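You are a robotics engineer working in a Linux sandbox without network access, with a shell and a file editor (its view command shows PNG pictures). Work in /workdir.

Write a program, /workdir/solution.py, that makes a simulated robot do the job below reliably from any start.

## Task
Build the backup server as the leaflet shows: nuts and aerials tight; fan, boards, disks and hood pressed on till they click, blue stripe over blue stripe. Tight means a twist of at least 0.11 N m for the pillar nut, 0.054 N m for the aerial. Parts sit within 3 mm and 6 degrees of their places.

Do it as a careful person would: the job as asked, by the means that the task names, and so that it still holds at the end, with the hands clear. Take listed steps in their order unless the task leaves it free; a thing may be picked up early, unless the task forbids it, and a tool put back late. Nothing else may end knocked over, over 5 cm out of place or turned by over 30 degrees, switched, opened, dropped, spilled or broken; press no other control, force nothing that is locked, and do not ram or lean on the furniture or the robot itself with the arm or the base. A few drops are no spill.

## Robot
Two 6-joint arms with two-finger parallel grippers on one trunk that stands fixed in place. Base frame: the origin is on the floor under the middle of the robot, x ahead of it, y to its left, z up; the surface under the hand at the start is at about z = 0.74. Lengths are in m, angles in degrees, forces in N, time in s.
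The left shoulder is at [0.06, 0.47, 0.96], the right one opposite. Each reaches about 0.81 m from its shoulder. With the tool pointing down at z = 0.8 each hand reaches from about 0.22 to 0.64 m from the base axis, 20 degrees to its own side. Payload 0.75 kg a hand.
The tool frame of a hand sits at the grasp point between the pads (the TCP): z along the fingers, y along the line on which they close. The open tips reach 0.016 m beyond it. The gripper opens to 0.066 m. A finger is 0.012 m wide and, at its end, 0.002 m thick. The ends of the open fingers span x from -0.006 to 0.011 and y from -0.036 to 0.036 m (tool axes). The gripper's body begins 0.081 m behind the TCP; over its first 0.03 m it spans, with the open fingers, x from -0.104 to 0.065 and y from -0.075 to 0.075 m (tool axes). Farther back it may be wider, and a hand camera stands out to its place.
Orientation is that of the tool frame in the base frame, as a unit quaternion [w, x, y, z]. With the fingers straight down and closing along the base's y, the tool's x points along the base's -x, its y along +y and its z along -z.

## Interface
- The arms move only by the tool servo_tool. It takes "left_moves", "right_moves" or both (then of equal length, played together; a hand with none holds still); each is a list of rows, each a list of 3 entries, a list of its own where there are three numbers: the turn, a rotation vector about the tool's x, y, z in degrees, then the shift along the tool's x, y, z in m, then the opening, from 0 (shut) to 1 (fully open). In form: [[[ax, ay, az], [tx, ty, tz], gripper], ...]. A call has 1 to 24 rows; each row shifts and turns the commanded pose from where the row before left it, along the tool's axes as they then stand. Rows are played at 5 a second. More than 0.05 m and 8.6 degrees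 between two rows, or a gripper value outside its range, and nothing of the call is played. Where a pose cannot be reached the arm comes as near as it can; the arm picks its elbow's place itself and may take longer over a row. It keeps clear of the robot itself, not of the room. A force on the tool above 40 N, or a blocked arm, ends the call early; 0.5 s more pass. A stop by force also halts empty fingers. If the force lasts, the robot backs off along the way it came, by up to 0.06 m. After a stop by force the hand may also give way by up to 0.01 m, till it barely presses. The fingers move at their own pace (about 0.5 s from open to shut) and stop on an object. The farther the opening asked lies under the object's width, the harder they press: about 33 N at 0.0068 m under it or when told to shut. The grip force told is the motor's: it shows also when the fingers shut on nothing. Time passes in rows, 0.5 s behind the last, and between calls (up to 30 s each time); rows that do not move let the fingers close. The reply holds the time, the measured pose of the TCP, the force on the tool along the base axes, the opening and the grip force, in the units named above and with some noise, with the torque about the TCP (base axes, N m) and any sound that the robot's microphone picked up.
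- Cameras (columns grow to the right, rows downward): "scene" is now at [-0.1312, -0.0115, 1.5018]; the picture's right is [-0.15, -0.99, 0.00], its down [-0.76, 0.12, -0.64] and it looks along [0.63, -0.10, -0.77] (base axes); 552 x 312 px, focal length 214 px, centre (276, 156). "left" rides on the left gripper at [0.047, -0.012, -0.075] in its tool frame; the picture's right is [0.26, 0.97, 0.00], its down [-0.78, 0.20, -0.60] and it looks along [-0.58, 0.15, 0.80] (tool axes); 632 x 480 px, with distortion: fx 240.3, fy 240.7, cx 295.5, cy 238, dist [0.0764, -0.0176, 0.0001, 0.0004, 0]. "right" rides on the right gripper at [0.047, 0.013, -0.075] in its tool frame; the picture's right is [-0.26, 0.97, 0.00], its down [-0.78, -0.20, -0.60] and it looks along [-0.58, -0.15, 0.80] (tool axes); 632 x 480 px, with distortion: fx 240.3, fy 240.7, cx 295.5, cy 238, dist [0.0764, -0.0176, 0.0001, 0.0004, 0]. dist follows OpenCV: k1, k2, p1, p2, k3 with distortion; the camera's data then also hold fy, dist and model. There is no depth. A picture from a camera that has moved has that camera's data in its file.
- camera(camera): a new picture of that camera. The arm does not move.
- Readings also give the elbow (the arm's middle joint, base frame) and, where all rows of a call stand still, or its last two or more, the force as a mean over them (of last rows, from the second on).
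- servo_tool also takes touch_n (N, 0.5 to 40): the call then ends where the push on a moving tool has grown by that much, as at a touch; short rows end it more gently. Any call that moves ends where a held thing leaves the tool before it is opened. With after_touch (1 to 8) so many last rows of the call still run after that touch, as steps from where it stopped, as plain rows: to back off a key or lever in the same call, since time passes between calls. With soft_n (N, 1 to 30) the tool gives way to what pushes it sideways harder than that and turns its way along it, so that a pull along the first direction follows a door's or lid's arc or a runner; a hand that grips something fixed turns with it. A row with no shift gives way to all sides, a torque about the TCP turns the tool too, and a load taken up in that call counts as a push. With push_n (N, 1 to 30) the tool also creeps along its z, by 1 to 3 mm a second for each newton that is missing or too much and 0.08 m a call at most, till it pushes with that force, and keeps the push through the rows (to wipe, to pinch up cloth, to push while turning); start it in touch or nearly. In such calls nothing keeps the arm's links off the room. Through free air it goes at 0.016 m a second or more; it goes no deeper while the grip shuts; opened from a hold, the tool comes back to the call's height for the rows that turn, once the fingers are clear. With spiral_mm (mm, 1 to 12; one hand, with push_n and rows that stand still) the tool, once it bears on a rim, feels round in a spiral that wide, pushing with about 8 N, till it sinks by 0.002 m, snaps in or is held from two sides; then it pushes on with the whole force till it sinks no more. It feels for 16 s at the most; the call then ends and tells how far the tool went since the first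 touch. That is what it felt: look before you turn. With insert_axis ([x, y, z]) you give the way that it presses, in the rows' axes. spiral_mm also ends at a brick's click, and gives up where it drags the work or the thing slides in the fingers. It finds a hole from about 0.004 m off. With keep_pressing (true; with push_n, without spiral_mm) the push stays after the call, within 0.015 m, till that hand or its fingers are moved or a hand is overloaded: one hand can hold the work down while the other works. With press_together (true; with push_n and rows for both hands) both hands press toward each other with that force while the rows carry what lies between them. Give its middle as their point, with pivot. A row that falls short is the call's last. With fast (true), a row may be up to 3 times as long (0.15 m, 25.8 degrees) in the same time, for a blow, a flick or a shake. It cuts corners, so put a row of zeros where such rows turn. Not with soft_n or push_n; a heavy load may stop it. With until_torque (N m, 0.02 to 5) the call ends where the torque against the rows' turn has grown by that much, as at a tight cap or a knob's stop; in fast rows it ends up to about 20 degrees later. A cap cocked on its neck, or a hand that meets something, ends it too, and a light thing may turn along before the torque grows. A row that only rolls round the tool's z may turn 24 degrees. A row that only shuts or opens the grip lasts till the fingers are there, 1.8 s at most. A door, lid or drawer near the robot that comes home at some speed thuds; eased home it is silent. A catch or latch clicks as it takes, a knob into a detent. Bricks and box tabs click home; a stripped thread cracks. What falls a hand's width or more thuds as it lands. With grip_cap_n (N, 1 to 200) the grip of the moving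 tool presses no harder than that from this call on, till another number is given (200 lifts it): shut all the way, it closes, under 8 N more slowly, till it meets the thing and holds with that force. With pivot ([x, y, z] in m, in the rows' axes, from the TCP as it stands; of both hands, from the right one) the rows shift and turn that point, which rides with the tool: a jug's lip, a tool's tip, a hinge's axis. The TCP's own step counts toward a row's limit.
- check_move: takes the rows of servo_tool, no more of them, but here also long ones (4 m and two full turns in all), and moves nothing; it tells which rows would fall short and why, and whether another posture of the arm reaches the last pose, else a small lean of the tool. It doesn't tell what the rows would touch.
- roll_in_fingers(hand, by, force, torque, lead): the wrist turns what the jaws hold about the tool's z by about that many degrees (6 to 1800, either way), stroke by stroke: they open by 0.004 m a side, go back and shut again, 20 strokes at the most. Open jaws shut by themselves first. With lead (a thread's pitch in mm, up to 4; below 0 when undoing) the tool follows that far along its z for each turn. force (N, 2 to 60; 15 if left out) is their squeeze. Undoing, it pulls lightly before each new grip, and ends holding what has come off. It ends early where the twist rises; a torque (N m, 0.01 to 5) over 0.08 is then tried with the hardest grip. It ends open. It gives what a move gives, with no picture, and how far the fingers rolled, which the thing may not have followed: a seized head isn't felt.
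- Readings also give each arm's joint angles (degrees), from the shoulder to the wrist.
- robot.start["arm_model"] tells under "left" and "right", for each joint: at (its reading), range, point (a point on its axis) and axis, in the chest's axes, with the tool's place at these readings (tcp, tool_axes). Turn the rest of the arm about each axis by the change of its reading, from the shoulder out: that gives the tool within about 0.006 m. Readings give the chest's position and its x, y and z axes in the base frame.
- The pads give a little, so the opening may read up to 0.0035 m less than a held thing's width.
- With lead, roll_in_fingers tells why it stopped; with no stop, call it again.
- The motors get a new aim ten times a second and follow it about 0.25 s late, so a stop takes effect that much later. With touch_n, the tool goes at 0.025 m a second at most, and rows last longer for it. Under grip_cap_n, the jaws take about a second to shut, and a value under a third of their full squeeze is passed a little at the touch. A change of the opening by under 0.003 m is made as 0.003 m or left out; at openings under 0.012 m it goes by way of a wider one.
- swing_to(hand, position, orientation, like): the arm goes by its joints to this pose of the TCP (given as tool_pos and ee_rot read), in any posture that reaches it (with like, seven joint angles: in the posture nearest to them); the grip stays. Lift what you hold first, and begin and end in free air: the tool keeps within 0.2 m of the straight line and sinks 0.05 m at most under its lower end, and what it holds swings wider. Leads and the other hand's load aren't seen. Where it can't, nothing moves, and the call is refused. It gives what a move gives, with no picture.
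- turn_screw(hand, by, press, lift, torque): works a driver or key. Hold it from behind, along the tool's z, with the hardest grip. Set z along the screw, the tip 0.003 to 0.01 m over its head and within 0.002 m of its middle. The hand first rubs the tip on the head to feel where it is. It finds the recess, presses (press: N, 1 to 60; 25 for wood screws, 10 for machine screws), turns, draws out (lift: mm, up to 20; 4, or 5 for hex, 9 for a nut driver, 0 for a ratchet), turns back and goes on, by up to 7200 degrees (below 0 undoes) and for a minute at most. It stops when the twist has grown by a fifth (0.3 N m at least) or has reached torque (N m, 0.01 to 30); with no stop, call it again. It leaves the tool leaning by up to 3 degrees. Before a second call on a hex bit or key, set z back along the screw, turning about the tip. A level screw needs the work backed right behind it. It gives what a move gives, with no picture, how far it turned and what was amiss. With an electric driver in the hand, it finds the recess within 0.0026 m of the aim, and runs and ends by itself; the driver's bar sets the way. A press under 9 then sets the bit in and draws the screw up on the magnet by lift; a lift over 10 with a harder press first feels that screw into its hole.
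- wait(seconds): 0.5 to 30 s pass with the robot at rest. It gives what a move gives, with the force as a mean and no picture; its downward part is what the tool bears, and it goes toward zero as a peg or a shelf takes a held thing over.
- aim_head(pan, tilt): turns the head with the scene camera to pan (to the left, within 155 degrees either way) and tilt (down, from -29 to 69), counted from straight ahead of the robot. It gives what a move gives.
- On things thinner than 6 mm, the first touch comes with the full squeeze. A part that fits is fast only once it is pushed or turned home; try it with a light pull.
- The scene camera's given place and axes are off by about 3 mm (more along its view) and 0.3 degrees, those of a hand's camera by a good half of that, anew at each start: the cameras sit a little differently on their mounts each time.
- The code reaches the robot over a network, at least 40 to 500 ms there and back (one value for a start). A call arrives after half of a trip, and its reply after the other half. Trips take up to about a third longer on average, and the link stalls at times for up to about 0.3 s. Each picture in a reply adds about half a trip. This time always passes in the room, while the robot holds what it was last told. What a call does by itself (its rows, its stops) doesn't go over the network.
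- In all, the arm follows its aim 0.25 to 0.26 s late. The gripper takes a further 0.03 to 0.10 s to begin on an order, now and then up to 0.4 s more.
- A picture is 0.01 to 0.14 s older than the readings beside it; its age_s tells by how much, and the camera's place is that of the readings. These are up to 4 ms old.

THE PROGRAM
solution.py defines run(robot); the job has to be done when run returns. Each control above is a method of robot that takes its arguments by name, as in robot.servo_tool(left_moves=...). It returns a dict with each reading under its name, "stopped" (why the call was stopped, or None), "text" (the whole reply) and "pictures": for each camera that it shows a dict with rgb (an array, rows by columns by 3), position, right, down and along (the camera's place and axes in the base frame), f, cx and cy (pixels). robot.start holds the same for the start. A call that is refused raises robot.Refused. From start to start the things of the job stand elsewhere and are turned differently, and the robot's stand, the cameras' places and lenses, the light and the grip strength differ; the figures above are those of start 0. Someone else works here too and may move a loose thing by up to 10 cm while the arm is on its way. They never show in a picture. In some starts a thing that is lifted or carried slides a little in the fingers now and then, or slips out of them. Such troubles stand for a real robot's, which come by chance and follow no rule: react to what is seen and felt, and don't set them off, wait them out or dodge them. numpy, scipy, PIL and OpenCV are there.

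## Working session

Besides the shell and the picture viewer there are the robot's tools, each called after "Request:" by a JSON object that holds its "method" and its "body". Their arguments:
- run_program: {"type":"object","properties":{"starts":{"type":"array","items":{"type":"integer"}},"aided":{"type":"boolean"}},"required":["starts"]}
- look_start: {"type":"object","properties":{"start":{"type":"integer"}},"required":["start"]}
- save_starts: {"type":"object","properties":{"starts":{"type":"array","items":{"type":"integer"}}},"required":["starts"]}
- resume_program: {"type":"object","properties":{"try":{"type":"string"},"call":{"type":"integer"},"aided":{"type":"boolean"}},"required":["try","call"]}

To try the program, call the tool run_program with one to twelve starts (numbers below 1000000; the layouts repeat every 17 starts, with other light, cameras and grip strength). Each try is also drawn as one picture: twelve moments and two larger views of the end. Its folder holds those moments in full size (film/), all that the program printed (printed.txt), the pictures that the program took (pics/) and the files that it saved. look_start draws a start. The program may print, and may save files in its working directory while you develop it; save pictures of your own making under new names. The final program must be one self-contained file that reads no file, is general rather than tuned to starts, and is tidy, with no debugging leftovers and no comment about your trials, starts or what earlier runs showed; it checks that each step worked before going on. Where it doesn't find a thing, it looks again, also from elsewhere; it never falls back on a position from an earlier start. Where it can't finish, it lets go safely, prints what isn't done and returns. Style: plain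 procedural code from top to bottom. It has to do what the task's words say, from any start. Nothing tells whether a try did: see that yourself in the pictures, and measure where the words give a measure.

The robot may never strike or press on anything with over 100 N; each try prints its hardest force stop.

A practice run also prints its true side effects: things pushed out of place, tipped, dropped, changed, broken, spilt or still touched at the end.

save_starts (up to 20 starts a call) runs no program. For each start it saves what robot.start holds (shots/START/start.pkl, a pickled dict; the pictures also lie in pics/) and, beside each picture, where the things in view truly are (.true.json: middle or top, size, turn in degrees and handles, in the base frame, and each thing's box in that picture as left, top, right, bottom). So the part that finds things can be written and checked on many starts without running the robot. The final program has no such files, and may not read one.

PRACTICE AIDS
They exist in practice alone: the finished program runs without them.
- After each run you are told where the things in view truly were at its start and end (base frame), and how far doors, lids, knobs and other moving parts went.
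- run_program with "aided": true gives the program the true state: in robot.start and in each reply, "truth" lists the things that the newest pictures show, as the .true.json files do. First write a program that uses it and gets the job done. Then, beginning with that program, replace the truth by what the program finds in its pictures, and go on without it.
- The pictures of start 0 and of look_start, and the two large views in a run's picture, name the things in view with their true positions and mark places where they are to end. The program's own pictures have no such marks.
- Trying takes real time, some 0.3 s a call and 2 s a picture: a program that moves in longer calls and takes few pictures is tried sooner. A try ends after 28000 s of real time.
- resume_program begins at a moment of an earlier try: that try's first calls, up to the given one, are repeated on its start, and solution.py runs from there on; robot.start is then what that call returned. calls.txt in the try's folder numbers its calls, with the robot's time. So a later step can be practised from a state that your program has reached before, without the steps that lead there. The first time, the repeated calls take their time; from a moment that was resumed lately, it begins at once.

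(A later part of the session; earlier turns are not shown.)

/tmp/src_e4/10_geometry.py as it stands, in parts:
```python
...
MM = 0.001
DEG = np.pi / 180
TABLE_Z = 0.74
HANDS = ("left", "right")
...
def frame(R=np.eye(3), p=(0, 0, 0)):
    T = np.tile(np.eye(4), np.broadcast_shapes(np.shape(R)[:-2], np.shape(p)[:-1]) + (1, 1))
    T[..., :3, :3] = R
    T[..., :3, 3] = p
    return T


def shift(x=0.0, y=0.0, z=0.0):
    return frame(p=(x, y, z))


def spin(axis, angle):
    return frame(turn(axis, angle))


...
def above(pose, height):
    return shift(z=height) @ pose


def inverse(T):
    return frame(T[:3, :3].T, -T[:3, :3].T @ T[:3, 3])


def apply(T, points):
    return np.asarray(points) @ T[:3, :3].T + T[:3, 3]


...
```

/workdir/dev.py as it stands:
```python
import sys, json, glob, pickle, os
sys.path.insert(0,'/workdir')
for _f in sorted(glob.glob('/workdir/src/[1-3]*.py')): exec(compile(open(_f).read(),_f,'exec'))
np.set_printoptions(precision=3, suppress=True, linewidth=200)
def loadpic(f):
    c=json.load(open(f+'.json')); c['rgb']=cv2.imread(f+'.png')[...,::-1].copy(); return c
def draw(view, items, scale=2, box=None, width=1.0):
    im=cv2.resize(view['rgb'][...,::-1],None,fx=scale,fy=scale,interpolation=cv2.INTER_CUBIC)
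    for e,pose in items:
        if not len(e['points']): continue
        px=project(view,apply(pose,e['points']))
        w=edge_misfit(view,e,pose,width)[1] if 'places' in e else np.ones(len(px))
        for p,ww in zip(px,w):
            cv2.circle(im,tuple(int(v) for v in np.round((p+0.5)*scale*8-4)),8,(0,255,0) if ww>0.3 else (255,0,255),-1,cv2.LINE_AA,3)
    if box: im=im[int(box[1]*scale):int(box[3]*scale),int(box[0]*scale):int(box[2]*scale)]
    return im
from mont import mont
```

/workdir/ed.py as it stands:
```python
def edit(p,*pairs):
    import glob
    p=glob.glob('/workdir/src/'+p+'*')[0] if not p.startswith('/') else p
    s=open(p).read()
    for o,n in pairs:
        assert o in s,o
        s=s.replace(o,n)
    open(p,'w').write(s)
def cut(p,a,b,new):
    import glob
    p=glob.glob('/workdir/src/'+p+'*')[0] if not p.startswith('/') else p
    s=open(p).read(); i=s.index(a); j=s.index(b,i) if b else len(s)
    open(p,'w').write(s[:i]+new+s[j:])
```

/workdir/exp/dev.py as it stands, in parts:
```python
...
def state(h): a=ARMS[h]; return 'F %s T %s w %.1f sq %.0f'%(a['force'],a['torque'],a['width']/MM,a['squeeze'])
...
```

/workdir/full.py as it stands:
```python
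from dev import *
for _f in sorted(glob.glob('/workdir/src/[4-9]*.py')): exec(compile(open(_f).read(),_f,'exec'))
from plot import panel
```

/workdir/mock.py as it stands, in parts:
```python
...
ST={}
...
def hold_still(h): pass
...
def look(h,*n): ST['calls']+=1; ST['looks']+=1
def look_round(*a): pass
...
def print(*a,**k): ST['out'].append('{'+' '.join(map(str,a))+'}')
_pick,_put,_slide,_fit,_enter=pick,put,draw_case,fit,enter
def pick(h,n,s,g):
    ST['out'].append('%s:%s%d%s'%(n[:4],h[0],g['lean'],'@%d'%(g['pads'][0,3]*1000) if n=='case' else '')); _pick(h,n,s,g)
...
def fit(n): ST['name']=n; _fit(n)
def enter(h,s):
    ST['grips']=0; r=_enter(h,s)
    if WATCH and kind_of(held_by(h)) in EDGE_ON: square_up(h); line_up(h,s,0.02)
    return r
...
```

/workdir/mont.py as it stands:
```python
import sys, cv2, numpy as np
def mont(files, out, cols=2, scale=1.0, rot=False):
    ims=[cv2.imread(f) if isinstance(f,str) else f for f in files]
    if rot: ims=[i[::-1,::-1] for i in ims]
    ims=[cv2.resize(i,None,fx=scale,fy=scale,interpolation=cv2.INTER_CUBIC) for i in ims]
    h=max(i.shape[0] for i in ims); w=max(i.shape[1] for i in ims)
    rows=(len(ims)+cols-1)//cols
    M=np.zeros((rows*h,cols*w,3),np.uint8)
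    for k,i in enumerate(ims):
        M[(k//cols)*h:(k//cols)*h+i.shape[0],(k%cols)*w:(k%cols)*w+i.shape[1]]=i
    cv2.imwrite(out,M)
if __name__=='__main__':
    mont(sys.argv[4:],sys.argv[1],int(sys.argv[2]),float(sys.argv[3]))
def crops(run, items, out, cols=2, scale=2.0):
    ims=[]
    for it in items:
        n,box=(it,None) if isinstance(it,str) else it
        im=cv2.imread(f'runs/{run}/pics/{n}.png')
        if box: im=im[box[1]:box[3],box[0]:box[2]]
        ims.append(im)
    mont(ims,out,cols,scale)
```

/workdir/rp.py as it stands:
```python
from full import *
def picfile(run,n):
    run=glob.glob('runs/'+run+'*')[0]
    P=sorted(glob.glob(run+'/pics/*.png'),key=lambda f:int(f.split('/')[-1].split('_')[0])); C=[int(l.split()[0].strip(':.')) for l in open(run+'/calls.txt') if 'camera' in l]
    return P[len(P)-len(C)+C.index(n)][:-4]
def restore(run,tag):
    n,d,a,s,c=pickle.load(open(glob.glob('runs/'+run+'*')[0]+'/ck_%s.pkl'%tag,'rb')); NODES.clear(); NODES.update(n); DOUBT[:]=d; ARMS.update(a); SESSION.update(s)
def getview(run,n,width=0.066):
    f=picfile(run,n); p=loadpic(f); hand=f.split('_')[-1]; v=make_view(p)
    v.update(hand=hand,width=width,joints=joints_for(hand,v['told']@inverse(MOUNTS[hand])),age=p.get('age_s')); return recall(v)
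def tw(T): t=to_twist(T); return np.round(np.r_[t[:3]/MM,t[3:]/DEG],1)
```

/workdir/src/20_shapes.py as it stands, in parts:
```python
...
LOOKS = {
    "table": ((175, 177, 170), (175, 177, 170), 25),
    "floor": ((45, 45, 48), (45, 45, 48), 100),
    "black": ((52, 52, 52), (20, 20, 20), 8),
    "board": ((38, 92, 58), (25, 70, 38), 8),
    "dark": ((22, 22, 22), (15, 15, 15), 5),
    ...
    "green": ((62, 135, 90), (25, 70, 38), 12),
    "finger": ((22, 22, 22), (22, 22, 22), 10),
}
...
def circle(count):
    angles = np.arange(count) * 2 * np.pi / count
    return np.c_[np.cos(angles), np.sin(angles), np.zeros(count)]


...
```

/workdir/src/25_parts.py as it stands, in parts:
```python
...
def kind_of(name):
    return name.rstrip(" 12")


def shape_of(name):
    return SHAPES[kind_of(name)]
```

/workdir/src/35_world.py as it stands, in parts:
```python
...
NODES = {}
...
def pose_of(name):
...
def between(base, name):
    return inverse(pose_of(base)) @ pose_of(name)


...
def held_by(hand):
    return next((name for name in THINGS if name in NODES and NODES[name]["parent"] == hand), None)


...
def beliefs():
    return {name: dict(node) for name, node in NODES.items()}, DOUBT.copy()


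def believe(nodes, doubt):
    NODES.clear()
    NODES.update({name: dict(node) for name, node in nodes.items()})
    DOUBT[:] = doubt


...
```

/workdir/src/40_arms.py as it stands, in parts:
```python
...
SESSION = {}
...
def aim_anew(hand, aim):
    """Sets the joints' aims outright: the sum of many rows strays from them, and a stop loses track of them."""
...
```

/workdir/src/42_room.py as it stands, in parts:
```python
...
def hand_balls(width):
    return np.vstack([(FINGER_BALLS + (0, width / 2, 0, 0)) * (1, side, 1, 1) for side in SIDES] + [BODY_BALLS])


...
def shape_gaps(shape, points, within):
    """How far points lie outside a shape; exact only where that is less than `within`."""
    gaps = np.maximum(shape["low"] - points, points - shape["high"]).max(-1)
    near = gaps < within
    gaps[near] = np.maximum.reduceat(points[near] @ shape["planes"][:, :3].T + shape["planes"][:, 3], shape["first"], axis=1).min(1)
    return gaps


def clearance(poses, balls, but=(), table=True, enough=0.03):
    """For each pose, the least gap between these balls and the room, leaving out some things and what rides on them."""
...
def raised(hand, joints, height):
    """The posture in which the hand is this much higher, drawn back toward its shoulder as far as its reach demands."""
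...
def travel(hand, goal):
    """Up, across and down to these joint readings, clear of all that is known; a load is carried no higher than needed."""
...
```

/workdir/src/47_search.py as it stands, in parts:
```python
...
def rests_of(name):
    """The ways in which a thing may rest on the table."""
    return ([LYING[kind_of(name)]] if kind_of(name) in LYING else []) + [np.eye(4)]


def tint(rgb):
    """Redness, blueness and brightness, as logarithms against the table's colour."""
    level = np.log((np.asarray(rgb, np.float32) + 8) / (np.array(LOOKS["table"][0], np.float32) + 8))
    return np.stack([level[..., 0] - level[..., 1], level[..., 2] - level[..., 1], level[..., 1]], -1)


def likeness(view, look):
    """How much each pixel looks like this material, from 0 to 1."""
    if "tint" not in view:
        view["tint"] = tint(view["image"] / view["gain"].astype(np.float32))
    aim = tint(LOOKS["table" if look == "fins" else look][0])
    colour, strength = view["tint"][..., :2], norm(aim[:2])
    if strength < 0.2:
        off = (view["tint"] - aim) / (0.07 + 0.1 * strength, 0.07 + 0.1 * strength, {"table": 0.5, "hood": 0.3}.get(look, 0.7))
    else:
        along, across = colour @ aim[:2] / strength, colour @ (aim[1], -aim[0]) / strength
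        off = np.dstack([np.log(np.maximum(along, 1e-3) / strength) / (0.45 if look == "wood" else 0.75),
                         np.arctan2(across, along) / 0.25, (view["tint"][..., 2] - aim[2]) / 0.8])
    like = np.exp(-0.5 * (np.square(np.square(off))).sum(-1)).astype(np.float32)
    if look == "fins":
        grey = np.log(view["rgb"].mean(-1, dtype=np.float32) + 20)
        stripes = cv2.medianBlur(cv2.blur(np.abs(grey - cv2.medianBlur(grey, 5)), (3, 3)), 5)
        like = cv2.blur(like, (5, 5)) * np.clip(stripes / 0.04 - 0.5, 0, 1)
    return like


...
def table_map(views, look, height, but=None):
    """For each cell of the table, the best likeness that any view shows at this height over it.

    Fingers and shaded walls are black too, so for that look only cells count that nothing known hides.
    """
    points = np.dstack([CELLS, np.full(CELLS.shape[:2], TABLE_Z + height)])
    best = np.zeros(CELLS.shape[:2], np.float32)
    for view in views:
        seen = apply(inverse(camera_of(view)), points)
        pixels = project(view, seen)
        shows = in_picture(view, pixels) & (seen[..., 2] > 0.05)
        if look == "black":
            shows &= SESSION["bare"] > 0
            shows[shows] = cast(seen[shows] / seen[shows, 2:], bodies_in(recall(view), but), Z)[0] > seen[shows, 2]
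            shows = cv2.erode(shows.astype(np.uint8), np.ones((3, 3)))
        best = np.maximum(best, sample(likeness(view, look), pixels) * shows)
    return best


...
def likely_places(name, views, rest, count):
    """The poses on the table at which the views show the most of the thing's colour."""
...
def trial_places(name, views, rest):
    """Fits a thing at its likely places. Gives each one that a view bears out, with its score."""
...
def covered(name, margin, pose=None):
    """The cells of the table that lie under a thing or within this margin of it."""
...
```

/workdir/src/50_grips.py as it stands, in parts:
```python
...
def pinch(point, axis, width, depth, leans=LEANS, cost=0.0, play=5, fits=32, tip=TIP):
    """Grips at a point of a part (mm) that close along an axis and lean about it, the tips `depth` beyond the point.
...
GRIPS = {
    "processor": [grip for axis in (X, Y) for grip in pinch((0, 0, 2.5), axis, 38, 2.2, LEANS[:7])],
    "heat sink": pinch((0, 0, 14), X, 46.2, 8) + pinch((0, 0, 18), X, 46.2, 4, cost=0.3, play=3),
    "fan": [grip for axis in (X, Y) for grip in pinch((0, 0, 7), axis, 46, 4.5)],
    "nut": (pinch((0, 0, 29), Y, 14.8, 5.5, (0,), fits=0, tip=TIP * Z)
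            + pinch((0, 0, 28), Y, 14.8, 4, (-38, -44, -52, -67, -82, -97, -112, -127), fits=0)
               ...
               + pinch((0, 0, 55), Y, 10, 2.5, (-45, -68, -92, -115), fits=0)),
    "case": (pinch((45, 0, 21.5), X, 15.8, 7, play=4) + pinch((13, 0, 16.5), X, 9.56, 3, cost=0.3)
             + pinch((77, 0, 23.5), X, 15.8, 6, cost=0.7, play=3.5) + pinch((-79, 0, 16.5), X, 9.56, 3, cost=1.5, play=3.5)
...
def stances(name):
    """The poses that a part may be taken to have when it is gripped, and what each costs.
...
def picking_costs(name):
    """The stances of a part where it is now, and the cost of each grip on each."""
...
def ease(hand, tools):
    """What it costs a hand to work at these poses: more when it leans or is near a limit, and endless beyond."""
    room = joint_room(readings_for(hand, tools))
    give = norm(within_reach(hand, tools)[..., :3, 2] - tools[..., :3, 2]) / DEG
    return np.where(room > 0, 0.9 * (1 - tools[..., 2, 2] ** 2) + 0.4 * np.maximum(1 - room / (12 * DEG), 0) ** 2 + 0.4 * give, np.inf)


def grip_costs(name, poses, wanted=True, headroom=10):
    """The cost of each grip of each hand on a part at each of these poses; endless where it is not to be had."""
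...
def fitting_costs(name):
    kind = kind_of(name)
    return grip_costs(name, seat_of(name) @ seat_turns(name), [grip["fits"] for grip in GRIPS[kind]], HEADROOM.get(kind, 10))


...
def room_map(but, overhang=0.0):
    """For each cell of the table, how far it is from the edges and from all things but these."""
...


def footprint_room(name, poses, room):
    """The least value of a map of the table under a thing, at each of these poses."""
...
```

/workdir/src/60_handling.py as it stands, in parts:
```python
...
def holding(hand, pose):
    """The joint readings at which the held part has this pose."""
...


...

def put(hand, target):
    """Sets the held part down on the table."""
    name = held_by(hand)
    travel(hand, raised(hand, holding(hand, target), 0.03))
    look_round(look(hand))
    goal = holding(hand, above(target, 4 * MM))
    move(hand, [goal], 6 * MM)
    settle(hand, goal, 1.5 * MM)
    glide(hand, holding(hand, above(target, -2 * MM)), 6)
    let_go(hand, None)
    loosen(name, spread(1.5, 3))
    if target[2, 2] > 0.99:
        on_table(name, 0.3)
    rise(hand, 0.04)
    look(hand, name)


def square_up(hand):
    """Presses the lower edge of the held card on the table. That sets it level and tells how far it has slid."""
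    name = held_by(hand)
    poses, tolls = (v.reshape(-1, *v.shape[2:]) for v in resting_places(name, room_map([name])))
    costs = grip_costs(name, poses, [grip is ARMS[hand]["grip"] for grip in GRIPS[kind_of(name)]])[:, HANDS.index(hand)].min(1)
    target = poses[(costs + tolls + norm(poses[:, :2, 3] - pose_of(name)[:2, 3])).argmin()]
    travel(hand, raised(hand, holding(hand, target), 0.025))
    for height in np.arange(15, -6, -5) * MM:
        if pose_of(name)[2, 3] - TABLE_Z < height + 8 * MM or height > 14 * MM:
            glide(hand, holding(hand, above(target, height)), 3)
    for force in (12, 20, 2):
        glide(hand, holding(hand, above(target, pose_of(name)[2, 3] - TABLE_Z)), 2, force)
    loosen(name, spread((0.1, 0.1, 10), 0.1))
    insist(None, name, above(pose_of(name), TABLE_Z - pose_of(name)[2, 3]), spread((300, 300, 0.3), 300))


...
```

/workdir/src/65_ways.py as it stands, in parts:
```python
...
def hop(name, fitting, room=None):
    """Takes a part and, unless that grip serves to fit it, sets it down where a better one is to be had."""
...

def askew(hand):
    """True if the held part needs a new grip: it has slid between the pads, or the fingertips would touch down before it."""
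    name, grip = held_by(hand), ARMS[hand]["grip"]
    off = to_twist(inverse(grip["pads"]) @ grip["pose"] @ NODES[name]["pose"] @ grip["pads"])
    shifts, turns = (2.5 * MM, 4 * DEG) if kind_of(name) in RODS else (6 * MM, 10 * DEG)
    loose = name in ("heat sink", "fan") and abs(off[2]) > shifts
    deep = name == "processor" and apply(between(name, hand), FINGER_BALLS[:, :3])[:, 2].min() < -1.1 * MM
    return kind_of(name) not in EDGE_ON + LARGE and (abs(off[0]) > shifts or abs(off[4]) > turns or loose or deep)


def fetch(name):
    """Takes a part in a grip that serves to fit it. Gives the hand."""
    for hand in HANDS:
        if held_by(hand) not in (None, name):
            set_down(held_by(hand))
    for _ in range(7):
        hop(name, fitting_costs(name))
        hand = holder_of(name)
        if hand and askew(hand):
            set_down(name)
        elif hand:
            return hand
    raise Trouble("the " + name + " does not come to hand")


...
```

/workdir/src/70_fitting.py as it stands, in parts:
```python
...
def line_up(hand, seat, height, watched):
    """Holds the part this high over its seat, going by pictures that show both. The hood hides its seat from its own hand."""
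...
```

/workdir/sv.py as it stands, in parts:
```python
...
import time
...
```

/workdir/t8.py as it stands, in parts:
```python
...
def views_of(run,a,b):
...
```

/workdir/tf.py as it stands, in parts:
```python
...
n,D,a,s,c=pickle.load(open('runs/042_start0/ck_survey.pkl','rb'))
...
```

```bash
cd /workdir && cat t9.py; cat > t9.py <<'EOF'
from t8 import *
state('048_start59','setback1'); SESSION.update(origins={n:None for n in SESSION['taken']},misses=[])
V=views_of('048_start59',640,657); name='aerial 1'
m=table_map(V,'black',0.008,name); m2=covered("hood",0)*table_map(V,'black',pose_of("hood")[2,3]-TABLE_Z+0.094,name)
ims=[np.dstack([(a*255).clip(0,255).astype(np.uint8)]*3) for a in (m,m2,(SESSION['bare']>0)*1.0)]
for rest in rests_of(name):
    print([np.round(p[0][:2,3]/MM) for p in likely_places(name,V,rest,5)])
    B=beliefs(); print([(round(t[0],2),np.round(t[1][:3,3]/MM)) for t in trial_places(name,V,rest)]); believe(*B)
top=cv2.resize(np.hstack(ims),None,fx=2,fy=2,interpolation=cv2.INTER_NEAREST)
row=np.hstack([cv2.resize(v['rgb'][...,::-1],(top.shape[1]//4,360)) for v in V[:4]])
row2=np.hstack([cv2.resize(v['rgb'][...,::-1],(top.shape[1]//4,360)) for v in (V[4:]+V[:1])[:4]])
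w=min(row.shape[1],top.shape[1])
cv2.imwrite('v/a.png',cv2.resize(np.vstack([top[:,:w],row[:,:w],row2[:,:w]]),None,fx=0.75,fy=0.75,interpolation=cv2.INTER_AREA))
EOF
python3 t9.py
```

```text
from t8 import *
from mont import mont
ims=[]
state('048_start59','setback1'); SESSION.update(origins={},misses=[]); V=views_of('048_start59',640,657)
for v in V[:1]+V[4:6]: ims.append(cv2.resize(v['rgb'][...,::-1],None,fx=0.8,fy=0.8))
m=lambda a: cv2.resize(np.dstack([(np.clip(a,0,1)*255).astype(np.uint8)[::-1,::-1]]*3),(505,384),interpolation=cv2.INTER_NEAREST)
ims.append(m(table_map(V,'black',0.103)*(0.5+0.5*covered('hood',0))))
state('048_start57','setback1'); V=views_of('048_start57',118,134)
ims.append(m(table_map(V,'board',0.024)))
ims.append(cv2.resize(V[0]['rgb'][:96,90:216,::-1],None,fx=4,fy=4))
mont(ims,'v/a.png',3)
[array([419., 504.]), array([323.,  96.]), array([509.,  75.]), array([338.,  66.]), array([446., 501.])]
[(np.float64(0.43), array([419., 504., 740.])), (np.float64(0.43), array([419., 504., 740.])), (np.float64(0.4), array([419., 504., 740.])), (np.float64(0.42), array([419., 504., 740.]))]
[array([446., 501.]), array([350.,  42.]), array([395., 507.]), array([338.,  66.]), array([536.,  90.])]
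[]
```

View /workdir/v/a.png

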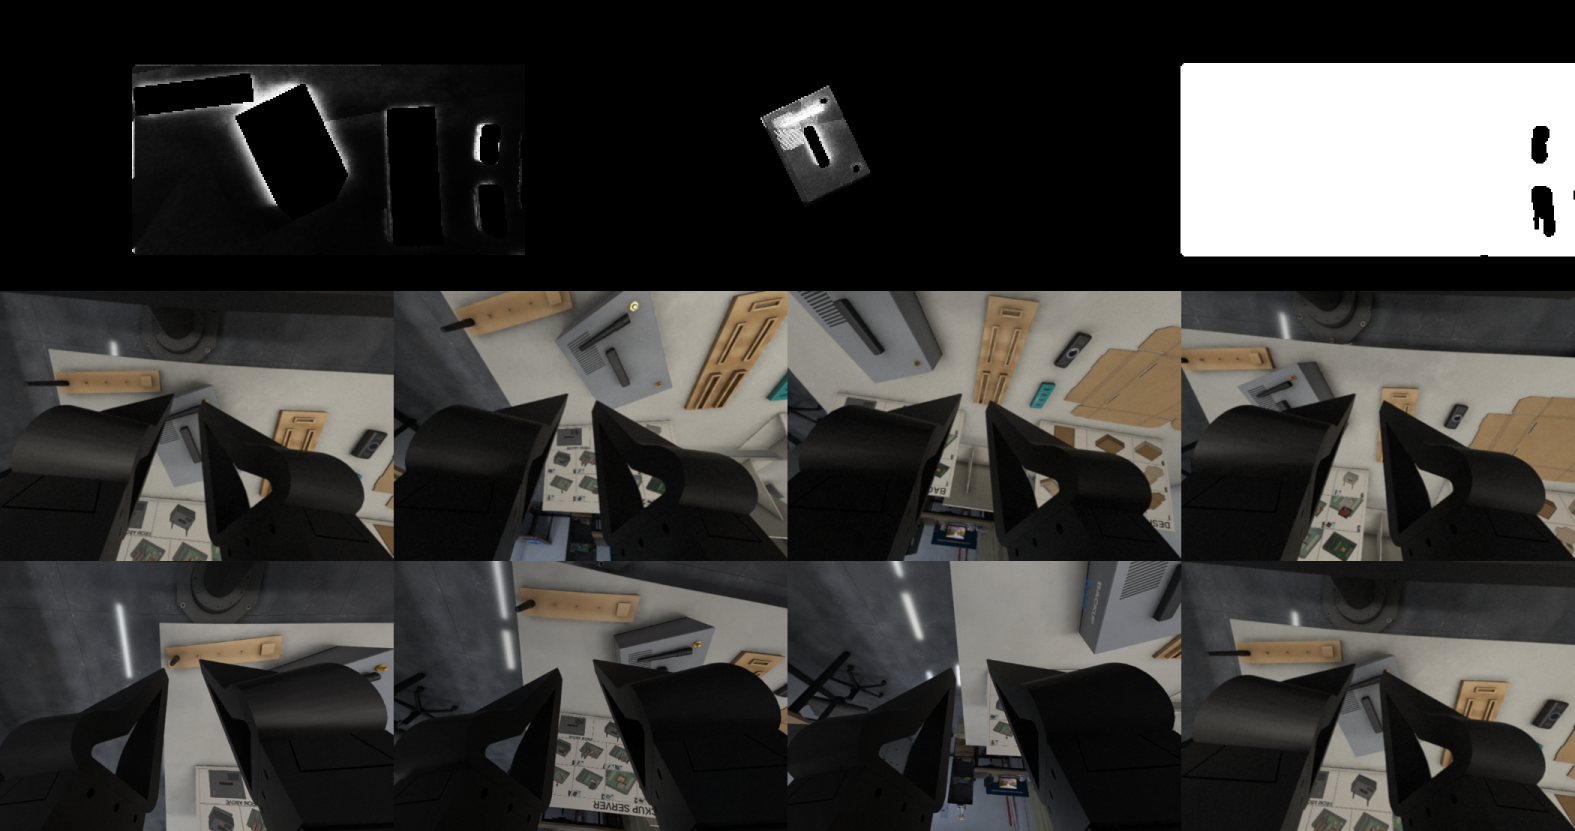

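```bash
cd /workdir && cat > /tmp/e2.py <<'EOF'
from ed import *
edit('47',
('''    aim = tint(LOOKS["table" if look == "fins" else look][0])
''','''    aim = tint(LOOKS[{"fins": "table", "black": "soot"}.get(look, look)][0])
'''),
('''{"table": 0.5, "hood": 0.3}.get(look, 0.7)''','''{"table": 0.5, "hood": 0.3, "black": 0.45}.get(look, 0.7)'''),
('''            shows &= SESSION["bare"] > 0
''','''            shows &= SESSION["bare"] > 0.012
'''))
edit('20',('''    "finger": (''','''    "soot": ((32, 32, 32), (32, 32, 32), 8),
    "finger": ('''))
EOF
PYTHONPATH=. python3 /tmp/e2.py && python3 t9.py && python3 t8.py
```

```text
[array([371., 102.]), array([359., 126.]), array([380.,  78.]), array([350., 150.]), array([395.,  57.])]
[(np.float64(0.45), array([371., 102., 836.])), (np.float64(0.73), array([371., 102., 836.])), (np.float64(0.54), array([371., 102., 836.])), (np.float64(0.8), array([371., 102., 836.]))]
[array([356., 132.]), array([368., 108.]), array([383.,  75.]), array([443., 150.])]
[(np.float64(0.4), array([356., 132., 836.])), (np.float64(0.47), array([356., 132., 836.]))]
048_start57 65 True None [223.3 -24.5 755.1] [0. 0. 1.] [np.float64(0.49), np.float64(0.44), np.float64(0.75)] 11.09748911857605
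048_start59 2 True None [352.3 139.9 844.2] [ 0.4 -0.9 -0.1] [np.float64(0.93), np.float64(0.85), np.float64(0.83)] 3.830836534500122
048_start58 49 True None [323.7 -51.3 754. ] [-0. -0.  1.] [np.float64(0.86), np.float64(0.82), np.float64(0.53), np.float64(0.52), np.float64(0.58)] 8.03610634803772
```

```bash
cd /workdir && cat t5.py | head -30; cat > t10.py <<'EOF'
from t5 import *
state('050_start61','done_nut_1')
name='nut 2'
print(pose_of(name).round(3), [np.round(pose_of(n)[:3,3]/MM) for n in ('aerial 1','aerial 2','peg holder')], SESSION['near'])
poses,extra=stances(name); grips=GRIPS['nut']; out=[]
for s,P in enumerate(poses):
    for i,g in enumerate(grips):
        T=P@g['pose']; b=hand_balls(g['opening'])
        low=(b[:,:3]@T[2,:3]-b[:,3]).min()+T[2,3]-TABLE_Z
        if low<-1.5*MM: continue
        e=[float(ease(h,T)) for h in HANDS]
        out.append((float(clearance(T,b,[name],table=False))/MM,float(clearance(T,b,[name,'aerial 1'],table=False))/MM,float(clearance(T,b,[name,'aerial 1','aerial 2'],table=False))/MM,s,g['lean'],g['width'],g['opening'],e,T[:3,2].round(2),T[:3,1].round(2)))
for k in range(3):
    print(k)
    for o in sorted([o for o in out if np.isfinite(o[7]).any()],key=lambda o:-o[k])[:5]: print(np.round(o[:3],1),*o[3:])
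EOF
python3 t10.py
```

```text
import sys,glob,pickle
from full import *
from rp import picfile
from sv import loadpic
np.set_printoptions(precision=1,suppress=True,linewidth=200)
def state(run,ck):
    n,d,a,s,c=pickle.load(open(glob.glob('runs/'+run+'*')[0]+'/ck_%s.pkl'%ck,'rb')); NODES.clear(); NODES.update(n); DOUBT[:]=d; ARMS.update(a); SESSION.update(s)
    b=SESSION['bare']; SESSION['near']=0.14+0.003*np.flatnonzero((b>0).any(1))[0]; return c
def view_at(run,c):
    f=picfile(run,c); h=f.split('_')[-1].split('.')[0]
    v=make_view(loadpic(f.replace('.png',''))); v.update(hand=h,width=ARMS[h]['width'],joints=joints_for(h,v['told']@inverse(MOUNTS[h]))); return recall(v)
if __name__=='__main__':
  for run,ck,name in (('047_start51','setback1','case'),('047_start51','setback2','case'),('047_start54','setback2','case'),('047_start54','setback6','hood')):
    c=state(run,ck); v=view_at(run,c); f=fit_thing(v,name); print(run,c,name,'%.2f'%f['share'],len(f['edges']['points']),f['twist']/np.r_[[MM]*3,[DEG]*3],np.sqrt(np.diag(np.linalg.inv(f['told']+f['trust'])))/np.r_[[MM]*3,[DEG]*3])
    if name=='case':
        notice(v,'case'); f=fit_thing(v,'hood',slip('right' if holder_of('hood')=='right' else 'left',1.5,2)); print('   hood','%.2f'%f['share'],len(f['edges']['points']),f['twist']/np.r_[[MM]*3,[DEG]*3])
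[[ 0.1 -0.9  0.4  0.2]
 [ 0.1  0.4  0.9 -0.2]
 [-1.   0.   0.1  0.7]
 [ 0.   0.   0.   1. ]] [array([ 256., -209.,  754.]), array([ 264., -253.,  754.]), array([ 248., -159.,  740.])] 0.17900000000000002
0
[-3.1 -3.1 -3.1] 25 25 0.033600000000000005 0.0436 [inf, 0.016658814067870932] [-0.1  0.1 -1. ] [0.  1.  0.1]
[-3.1 -3.1 -3.1] 27 25 0.033600000000000005 0.0436 [inf, 0.016658814067870932] [-0.1  0.1 -1. ] [-0.2  1.   0.1]
[-3.3 -3.3 -3.3] 18 -60 0.0148 0.0198 [inf, 0.16085225600796416] [-0.2 -0.4 -0.9] [ 1.  -0.  -0.2]
[-3.8 -3.8  3.4] 11 25 0.033600000000000005 0.0436 [inf, 0.066073251145263] [-0.2  0.1 -1. ] [-0.  -1.  -0.1]
[-3.9 -3.9 -3.9] 18 -60 0.0148 0.0198 [inf, 0.16085225600796416] [-0.2 -0.4 -0.9] [-1.   0.   0.2]
1
[-8.   1.6  1.6] 12 -52 0.009000000000000001 0.025 [inf, 0.25766049513760547] [-0.4 -0.4 -0.8] [ 0.4 -0.9  0.2]
[-6.7 -1.  -1. ] 12 -60 0.0148 0.0198 [inf, 0.16085225600796374] [-0.3 -0.3 -0.9] [ 0.4 -0.9  0.2]
[-7.5 -1.1 -1.1] 18 -82 0.009000000000000001 0.017 [inf, 0.03235801062834516] [-0.2 -0.  -1. ] [ 1.  -0.  -0.2]
[-9.9 -1.1 -1.1] 18 -82 0.009000000000000001 0.017 [inf, 0.03235801062834516] [-0.2 -0.  -1. ] [-1.   0.   0.2]
[-7.  -1.3  3.9] 18 0 0.033600000000000005 0.041600000000000005 [inf, 0.04648173301303882] [-0.2  0.1 -1. ] [-0.  -1.  -0.1]
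2
[-7.  -1.3  3.9] 18 0 0.033600000000000005 0.041600000000000005 [inf, 0.04648173301303882] [-0.2  0.1 -1. ] [-0.  -1.  -0.1]
[-3.8 -3.8  3.4] 11 25 0.033600000000000005 0.0436 [inf, 0.066073251145263] [-0.2  0.1 -1. ] [-0.  -1.  -0.1]
[-7.8 -7.8  3.1] 13 25 0.033600000000000005 0.0436 [inf, 0.06641369402430121] [-0.3  0.1 -1. ] [ 0.2 -1.  -0.1]
[-7.4 -7.4  3. ] 20 0 0.033600000000000005 0.041600000000000005 [inf, 0.04648173301303882] [-0.2  0.1 -1. ] [ 0.2 -1.  -0.1]
[-10.6  -4.4   2.7] 5 -52 0.009000000000000001 0.025 [inf, 0.2814847323827113] [-0.5 -0.2 -0.9] [ 0.5 -0.9 -0. ]
```

```bash
cd /workdir && cat > t11.py <<'EOF'
from t5 import *
state('050_start61','done_nut_1')
name='nut 2'
pose=pose_of(name); pose = pose @ spin(Z, np.arctan2(pose[2, 1], pose[2, 0]) + np.pi)
head = shift(*apply(pose, 0.65 * shape_of(name)["high"] * Z))
rng=np.random.default_rng(0)
for tag,pt,ax,w,depth,lo,hi,play in (('head',(0,0,28),Y,14.8,3,-130,-35,2.5),('head',(0,0,28),Y,14.8,3,-130,-35,4),('shank',(0,0,14),Y,9,2,-130,-35,4),('ends',(0,0,17),Z,33.6,2,-45,45,3)):
    out=[]
    for k in range(6000):
        lean,roll,skew=rng.uniform(lo,hi),rng.uniform(-30,30),rng.uniform(-36,36)
        g=pinch(pt,ax,w,depth,(lean,),play=play,fits=0)[k%2]
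        T=head @ spin(Z, skew * DEG) @ inverse(head) @ pose @ spin(Z, roll * DEG)@g['pose']; b=hand_balls(g['opening'])
        low=(b[:,:3]@T[2,:3]-b[:,3]).min()+T[2,3]-TABLE_Z
        if low<-1.5*MM: continue
        c=float(clearance(T,b,[name],table=False))/MM
        if c>-5 and np.isfinite(ease('right',T)): out.append((c,lean,roll,skew,k%2,low/MM,shape_gaps(shape_of(name),apply(inverse(pose_of(name))@T,b[:,:3]),1).min()/MM))
    print(tag,play); print(np.array(sorted(out)[::-1][:5]))
EOF
python3 t11.py
```

```text
head 2.5
[[ -1.6 -53.9 -21.2 -30.4   0.   -1.2  -0.8]
 [ -1.8 -45.  -17.2 -26.3   0.   -1.   -0.5]
 [ -1.9 -45.4 -15.3 -24.5   0.   -0.6  -0.6]
 [ -2.  -40.5 -16.4 -18.5   0.   -1.   -0.2]
 [ -2.  -45.6 -16.4 -27.    0.   -0.8  -0.6]]
head 4
[[ -2.8 -67.2  -3.2 -30.7   0.    2.8  -0.4]
 [ -3.5 -40.  -10.7 -17.4   0.   -0.3   1.4]
 [ -3.6 -61.3 -13.5 -34.9   0.    0.2  -0.6]
 [ -3.7 -69.    0.9 -27.5   0.    3.5   0.1]
 [ -3.8 -36.2 -11.1 -12.9   0.   -0.5   2.1]]
shank 4
[[ -3.  -47.3 -15.9 -32.1   0.   -1.2  -1.7]
 [ -3.5 -38.5 -14.1 -20.4   0.   -1.4  -1.2]
 [ -4.  -49.9 -17.4 -32.    0.   -1.3  -1.6]
 [ -4.1 -57.3  18.6  33.5   0.   -1.   -1.8]
 [ -4.1 -55.8  16.5  34.3   0.   -0.8  -2. ]]
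ends 3
[[ -2.1  -9.1  18.   20.5   1.    1.    2.1]
 [ -2.2   9.2  -0.8  26.    1.    1.    1.6]
 [ -2.3  22.2 -14.   19.4   1.    1.1   2.3]
 [ -2.3  16.9  -8.7  17.7   1.    1.1   2.4]
 [ -2.3   6.6   1.4  25.8   1.    1.1   1.6]]
```

```bash
cd /workdir && cat > /tmp/e3.py <<'EOF'
from ed import *
edit('50',
('''    "case": (pinch((45''','''    "peg holder": pinch((-80, 0, 7), Y, 50, 3.5),
    "case": (pinch((45'''))
edit('60',
('''def put(hand, target):
    """Sets the held part down on the table."""
    name = held_by(hand)
    travel(hand, raised(hand, holding(hand, target), 0.03))
    look_round(look(hand))
    goal = holding(hand, above(target, 4 * MM))
''','''def leave(hand, target):
    """Takes the held thing straight to this place on the table and lets it go there."""
    name, goal = held_by(hand), holding(hand, above(target, 4 * MM))
'''),
('''def square_up(hand):''','''def put(hand, target):
    travel(hand, raised(hand, holding(hand, target), 0.03))
    look_round(look(hand))
    leave(hand, target)


def square_up(hand):'''))
edit('65',
('''def askew(hand):''','''def shifts_of(neighbour, name):
    """The small shifts open to a part's neighbour: what it then costs to take the part, the hand, the grip and the place."""
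    here, options = pose_of(neighbour), []
    targets = (frame(p=0.03 * circle(12))[:, None] @ here @ spin(Z, np.array([-10, 0, 10]) * DEG)).reshape(-1, 4, 4)
    targets = targets[footprint_room(neighbour, targets, room_map([neighbour])) > 6 * MM]
    for target in targets:
        costs = grip_costs(neighbour, np.array([here, target])).max(0)
        NODES[neighbour]["pose"] = target
        h, g = np.unravel_index(costs.argmin(), costs.shape)
        options.append((picking_costs(name)[1].min() + 0.2 * costs.min(), HANDS[h], GRIPS[kind_of(neighbour)][g], target))
        NODES[neighbour]["pose"] = here
    return options


def make_room(name):
    """Where the fingers hardly get at a part, shifts what hems it in."""
    options = [option + (thing,) for thing in ("peg holder", "hood", "fan", "heat sink")
               if thing != name and thing in NODES and NODES[thing]["parent"] is None and thing not in SESSION["origins"]
               and shape_gaps(shape_of(thing), between(thing, name)[None, :3, 3], 0)[0] < 0.08 for option in shifts_of(thing, name)]
    cost, hand, grip, target, thing = min(options, key=lambda option: option[0], default=[np.inf] * 5)
    if cost < picking_costs(name)[1].min() - 0.5:
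        pick(hand, thing, pose_of(thing), grip)
        leave(hand, target)


def askew(hand):'''),
('''    for _ in range(7):
        hop(name, fitting_costs(name))
''','''    if picking_costs(name)[1].min() > 1.8:
        make_room(name)
    for _ in range(7):
        hop(name, fitting_costs(name))
'''))
EOF
PYTHONPATH=. python3 /tmp/e3.py && cat mock.py | head -80 && python3 mock.py 10
```

```text
exec(open('/workdir/dev.py').read())
for _f in sorted(glob.glob('/workdir/src/[4-9]*.py')): exec(compile(open(_f).read(),_f,'exec'))
import time, copy
exec(open('t_plan.py').read().split("def picture")[1].split("def simulate")[0].join(["def picture",""]))
GRIP0={k:[g['cost'] for g in v] for k,v in GRIPS.items()}
ST={}
def lead(h,j,w): return np.zeros(6)
def yielding(h,j,w): ST['force']=-w[2]; return np.zeros(6)
def hold_still(h): pass
def ctx():
    import inspect
    return '/'.join(f.function for f in inspect.stack()[2:7][::-1] if f.function not in('send','move','glide','g'))
def play(hand,rows,aim):
    ST['calls']+=(len(rows)+23)//24; ST['rows']+=len(rows); a=ARMS[hand]; T=tool_pose(hand,a['aim']); P=[]
    for r in rows: T=T@from_twist(np.r_[r[1],np.array(r[0])*DEG]); P.append(T)
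    Q=joints_for(hand,np.array(P)); Q[:,5]=np.clip(Q[:,5],-3.2,3.2); room=joint_room(Q).min()
    if room<-3*DEG: ST['warn'].append('limit %.0f j%d %s %s'%(room/DEG,np.minimum(Q-JOINT_LOW,JOINT_HIGH-Q).min(0).argmin()+1,ST['name'],ctx()))
    if a['opening']>0: a['width']=a['opening']*FULL_WIDTH
    c=ctx(); free=any(w in c for w in('travel','park'))
    gap=clearance(true_poses(hand,Q),moving_balls(hand) if free else hand_balls(a['width']),[hand]+([ST.get('pick')] if a['opening']==0 and not held_by(hand) else []))
    if gap.min()<-1.5*MM and not(free and gap[0]<0): ST['warn'].append('gap %.1f %s %s'%(gap.min()/MM,ST['name'],c))
    a['aim']=aim; a['joints']=aim.copy(); stand_at(hand,a['joints'])
    if ST.pop('force',0)>13: SESSION['heard']='snap'
def close_on(h,n,g): ST['pick']=n; ARMS[h]['width']=g['width']-1.2*MM; set_width(h,0); ST['grips']+=1
def look(h,*n): ST['calls']+=1; ST['looks']+=1
def look_round(*a): pass
def notice(*a,**k): return None
def twist_on(h): return 0.06*np.sign(ARMS[h]['joints'][5]+2.6) if ST['grips']<8 else 0.25*np.sign(ARMS[h]['joints'][5]+2.6)*(ARMS[h]['opening']==0)
def first_survey(): pass
def wake_arms(r): pass
def print(*a,**k): ST['out'].append('{'+' '.join(map(str,a))+'}')
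_pick,_put,_slide,_fit,_enter=pick,put,draw_case,fit,enter
def pick(h,n,s,g):
    ST['out'].append('%s:%s%d%s'%(n[:4],h[0],g['lean'],'@%d'%(g['pads'][0,3]*1000) if n=='case' else '')); _pick(h,n,s,g)
def put(h,T): ST['ex'].append((held_by(h),T,(255,0,255))); ST['out'].append('v'); _put(h,T)
def draw_case(p):
    r=_slide(p); T=pose_of('case'); ST['ex'].append(('case',T,(0,160,0))); ST['out'].append('->%.2f,%.2f,%d'%(*T[:2,3],heading(T)/DEG)); return r
def fit(n): ST['name']=n; _fit(n)
def enter(h,s):
    ST['grips']=0; r=_enter(h,s)
    if WATCH and kind_of(held_by(h)) in EDGE_ON: square_up(h); line_up(h,s,0.02)
    return r
_side=side_view
def side_view(h):
    r=_side(h)
    if r is None: ST['out'].append('NOWATCH')
    return r
WATCH=os.environ.get('WATCH')
class R: Refused=KeyboardInterrupt
def loadw(s):
    n,d,S=pickle.load(open(f'/tmp/world{s}.pkl','rb')); NODES.clear(); NODES.update(n); DOUBT[:]=d; SESSION.update(S,robot=R,heard='',astray=set(),dim=set(),origins={},misses=[])
    for k,v in GRIPS.items():
        for g,c in zip(v,GRIP0[k]): g['cost']=c
    for h in HANDS:
        q=joints_for(h,frame(DOWN,(0.28,SHOULDERS[h][1],1.04))); ARMS[h]=dict(opening=1.0,load=0.0,slack=np.zeros((2,6)),drift=np.zeros(6),joints=q,aim=q,width=0.066); stand_at(h,q)
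def simulate(s):
    loadw(s); base=pickle.dumps(NODES); ST.update(calls=0,rows=0,looks=0,warn=[],out=[],ex=[],name='',grips=0); t0=time.time()
    run(R)
    sys.stdout.write('%d %s | calls %d rows %d est %.0fs cpu %.0f\n'%(s,' '.join(ST['out']).replace('wire:l0 memo:l0 memo:l0 disk:l0 disk:l0','cards').replace('{The server is built.}','OK'),ST['calls'],ST['rows'],ST['calls']*0.8+ST['rows']*0.2,time.time()-t0))
    for w in list(dict.fromkeys(ST['warn']))[:6]: sys.stdout.write('      '+w+'\n')
    sys.stdout.flush(); NODES.clear(); NODES.update(pickle.loads(base)); return picture(ST['ex'],str(s))
if __name__=='__main__':
    for s in map(int,sys.argv[1:]): cv2.imwrite(f'/tmp/plan{s}.png',simulate(s))Traceback (most recent call last):
  File "/workdir/mock.py", line 63, in <module>
    for s in map(int,sys.argv[1:]): cv2.imwrite(f'/tmp/plan{s}.png',simulate(s))
                                                                    ~~~~~~~~^^^
  File "/workdir/mock.py", line 58, in simulate
    run(R)
    ~~~^^^
  File "/workdir/src/80_job.py", line 65, in run
    while undone and build_in(undone[0]):
                     ~~~~~~~~^^^^^^^^^^^
  File "/workdir/src/80_job.py", line 31, in build_in
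    bring_case(names)
    ~~~~~~~~~~^^^^^^^
  File "/workdir/src/65_ways.py", line 87, in bring_case
    clear_way(path)
    ~~~~~~~~~^^^^^^
  File "/workdir/src/65_ways.py", line 79, in clear_way
    hop(name, fitting_costs_at(path[-1], name), np.minimum(beside - 0.008, room_map([name])))
    ~~~^^^^^^^^^^^^^^^^^^^^^^^^^^^^^^^^^^^^^^^^^^^^^^^^^^^^^^^^^^^^^^^^^^^^^^^^^^^^^^^^^^^^^^
  File "/workdir/src/65_ways.py", line 9, in hop
    pick(hand, name, stance, grip)
    ~~~~^^^^^^^^^^^^^^^^^^^^^^^^^^
  File "/workdir/mock.py", line 34, in pick
    ST['out'].append('%s:%s%d%s'%(n[:4],h[0],g['lean'],'@%d'%(g['pads'][0,3]*1000) if n=='case' else '')); _pick(h,n,s,g)
                                                                                                           ~~~~~^^^^^^^^^
  File "/workdir/src/60_handling.py", line 56, in pick
    travel(hand, raised(hand, reach_for(hand, pose_of(name) @ tool), height + 0.025))
    ~~~~~~^^^^^^^^^^^^^^^^^^^^^^^^^^^^^^^^^^^^^^^^^^^^^^^^^^^^^^^^^^^^^^^^^^^^^^^^^^^
  File "/workdir/src/42_room.py", line 105, in travel
    aim_anew(hand, ARMS[hand]["aim"])
    ~~~~~~~~^^^^^^^^^^^^^^^^^^^^^^^^^
  File "/workdir/src/40_arms.py", line 181, in aim_anew
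    take_readings(SESSION["robot"].swing_to(hand=hand, position=pose[:3, 3].tolist(), orientation=[w, x, y, z], like=like.tolist()))
                  ^^^^^^^^^^^^^^^^^^^^^^^^^
AttributeError: type object 'R' has no attribute 'swing_to'
```

```bash
cd /workdir && python3 - <<'EOF'
s=open('mock.py').read()
s=s.replace("def hold_still(h): pass","def hold_still(h): pass\ndef aim_anew(h,a): ST['calls']+=1")
s=s.replace("def enter(h,s):\n    ST['grips']=0; r=_enter(h,s)","def enter(h,s,*a):\n    ST['grips']=0; r=_enter(h,s,*a)").replace("line_up(h,s,0.02)","line_up(h,s,0.02,True)")
s=s.replace("def fit(n):","_mr=make_room\ndef make_room(n): ST['out'].append('ROOM%.1f'%picking_costs(n)[1].min()); _mr(n); ST['out'].append('>%.1f'%picking_costs(n)[1].min())\ndef fit(n):")
open('mock.py','w').write(s)
EOF
cat allmock.sh; WATCH=1 python3 mock.py 10
```

```text
export OMP_NUM_THREADS=1 OPENBLAS_NUM_THREADS=1
(python3 mock.py 23 0 1 2 3 4 5 7 8 > /tmp/a.txt 2>&1 &  python3 mock.py 9 10 11 12 13 14 15 16 > /tmp/b.txt 2>&1; wait; cat /tmp/a.txt /tmp/b.txt); python3 -c "
from mont import mont
mont([f'/tmp/plan{s}.png' for s in (0,1,2,3,4,5,23,7,8,9,10,11,12,13,14,15,16)],'v/a.png',4,0.9)"
10 fan:l8 v case:l-24@45 ->0.36,-0.00,10 proc:r0 heat:l0 ROOMinf >inf {Setback with the nut 1: no grip leads the nut 1 to its seat} case:l0@45 ->0.36,0.01,5 ROOMinf >inf {Setback with the nut 1: no grip leads the nut 1 to its seat} ROOMinf >inf {Setback with the nut 1: no grip leads the nut 1 to its seat} case:l-8@45 ->0.37,-0.00,10 ROOMinf >inf {Setback with the nut 1: no grip leads the nut 1 to its seat} ROOMinf >inf {Setback with the nut 1: no grip leads the nut 1 to its seat} case:l-8@45 ->0.36,0.01,5 ROOMinf >inf {Setback with the nut 1: no grip leads the nut 1 to its seat} ROOMinf >inf {Setback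 with the nut 1: no grip leads the nut 1 to its seat} case:l-8@45 ->0.37,-0.00,10 ROOMinf >inf {Setback with the nut 1: no grip leads the nut 1 to its seat} ROOMinf >inf {Setback with the nut 1: no grip leads the nut 1 to its seat} case:l-8@45 ->0.36,0.01,5 ROOMinf >inf {Setback with the nut 1: no grip leads the nut 1 to its seat} {Not done: nut 1, nut 2, fan, wireless card, memory 1, memory 2, disk 1, disk 2, hood, aerial 1, aerial 2} | calls 186 rows 935 est 336s cpu 156
```

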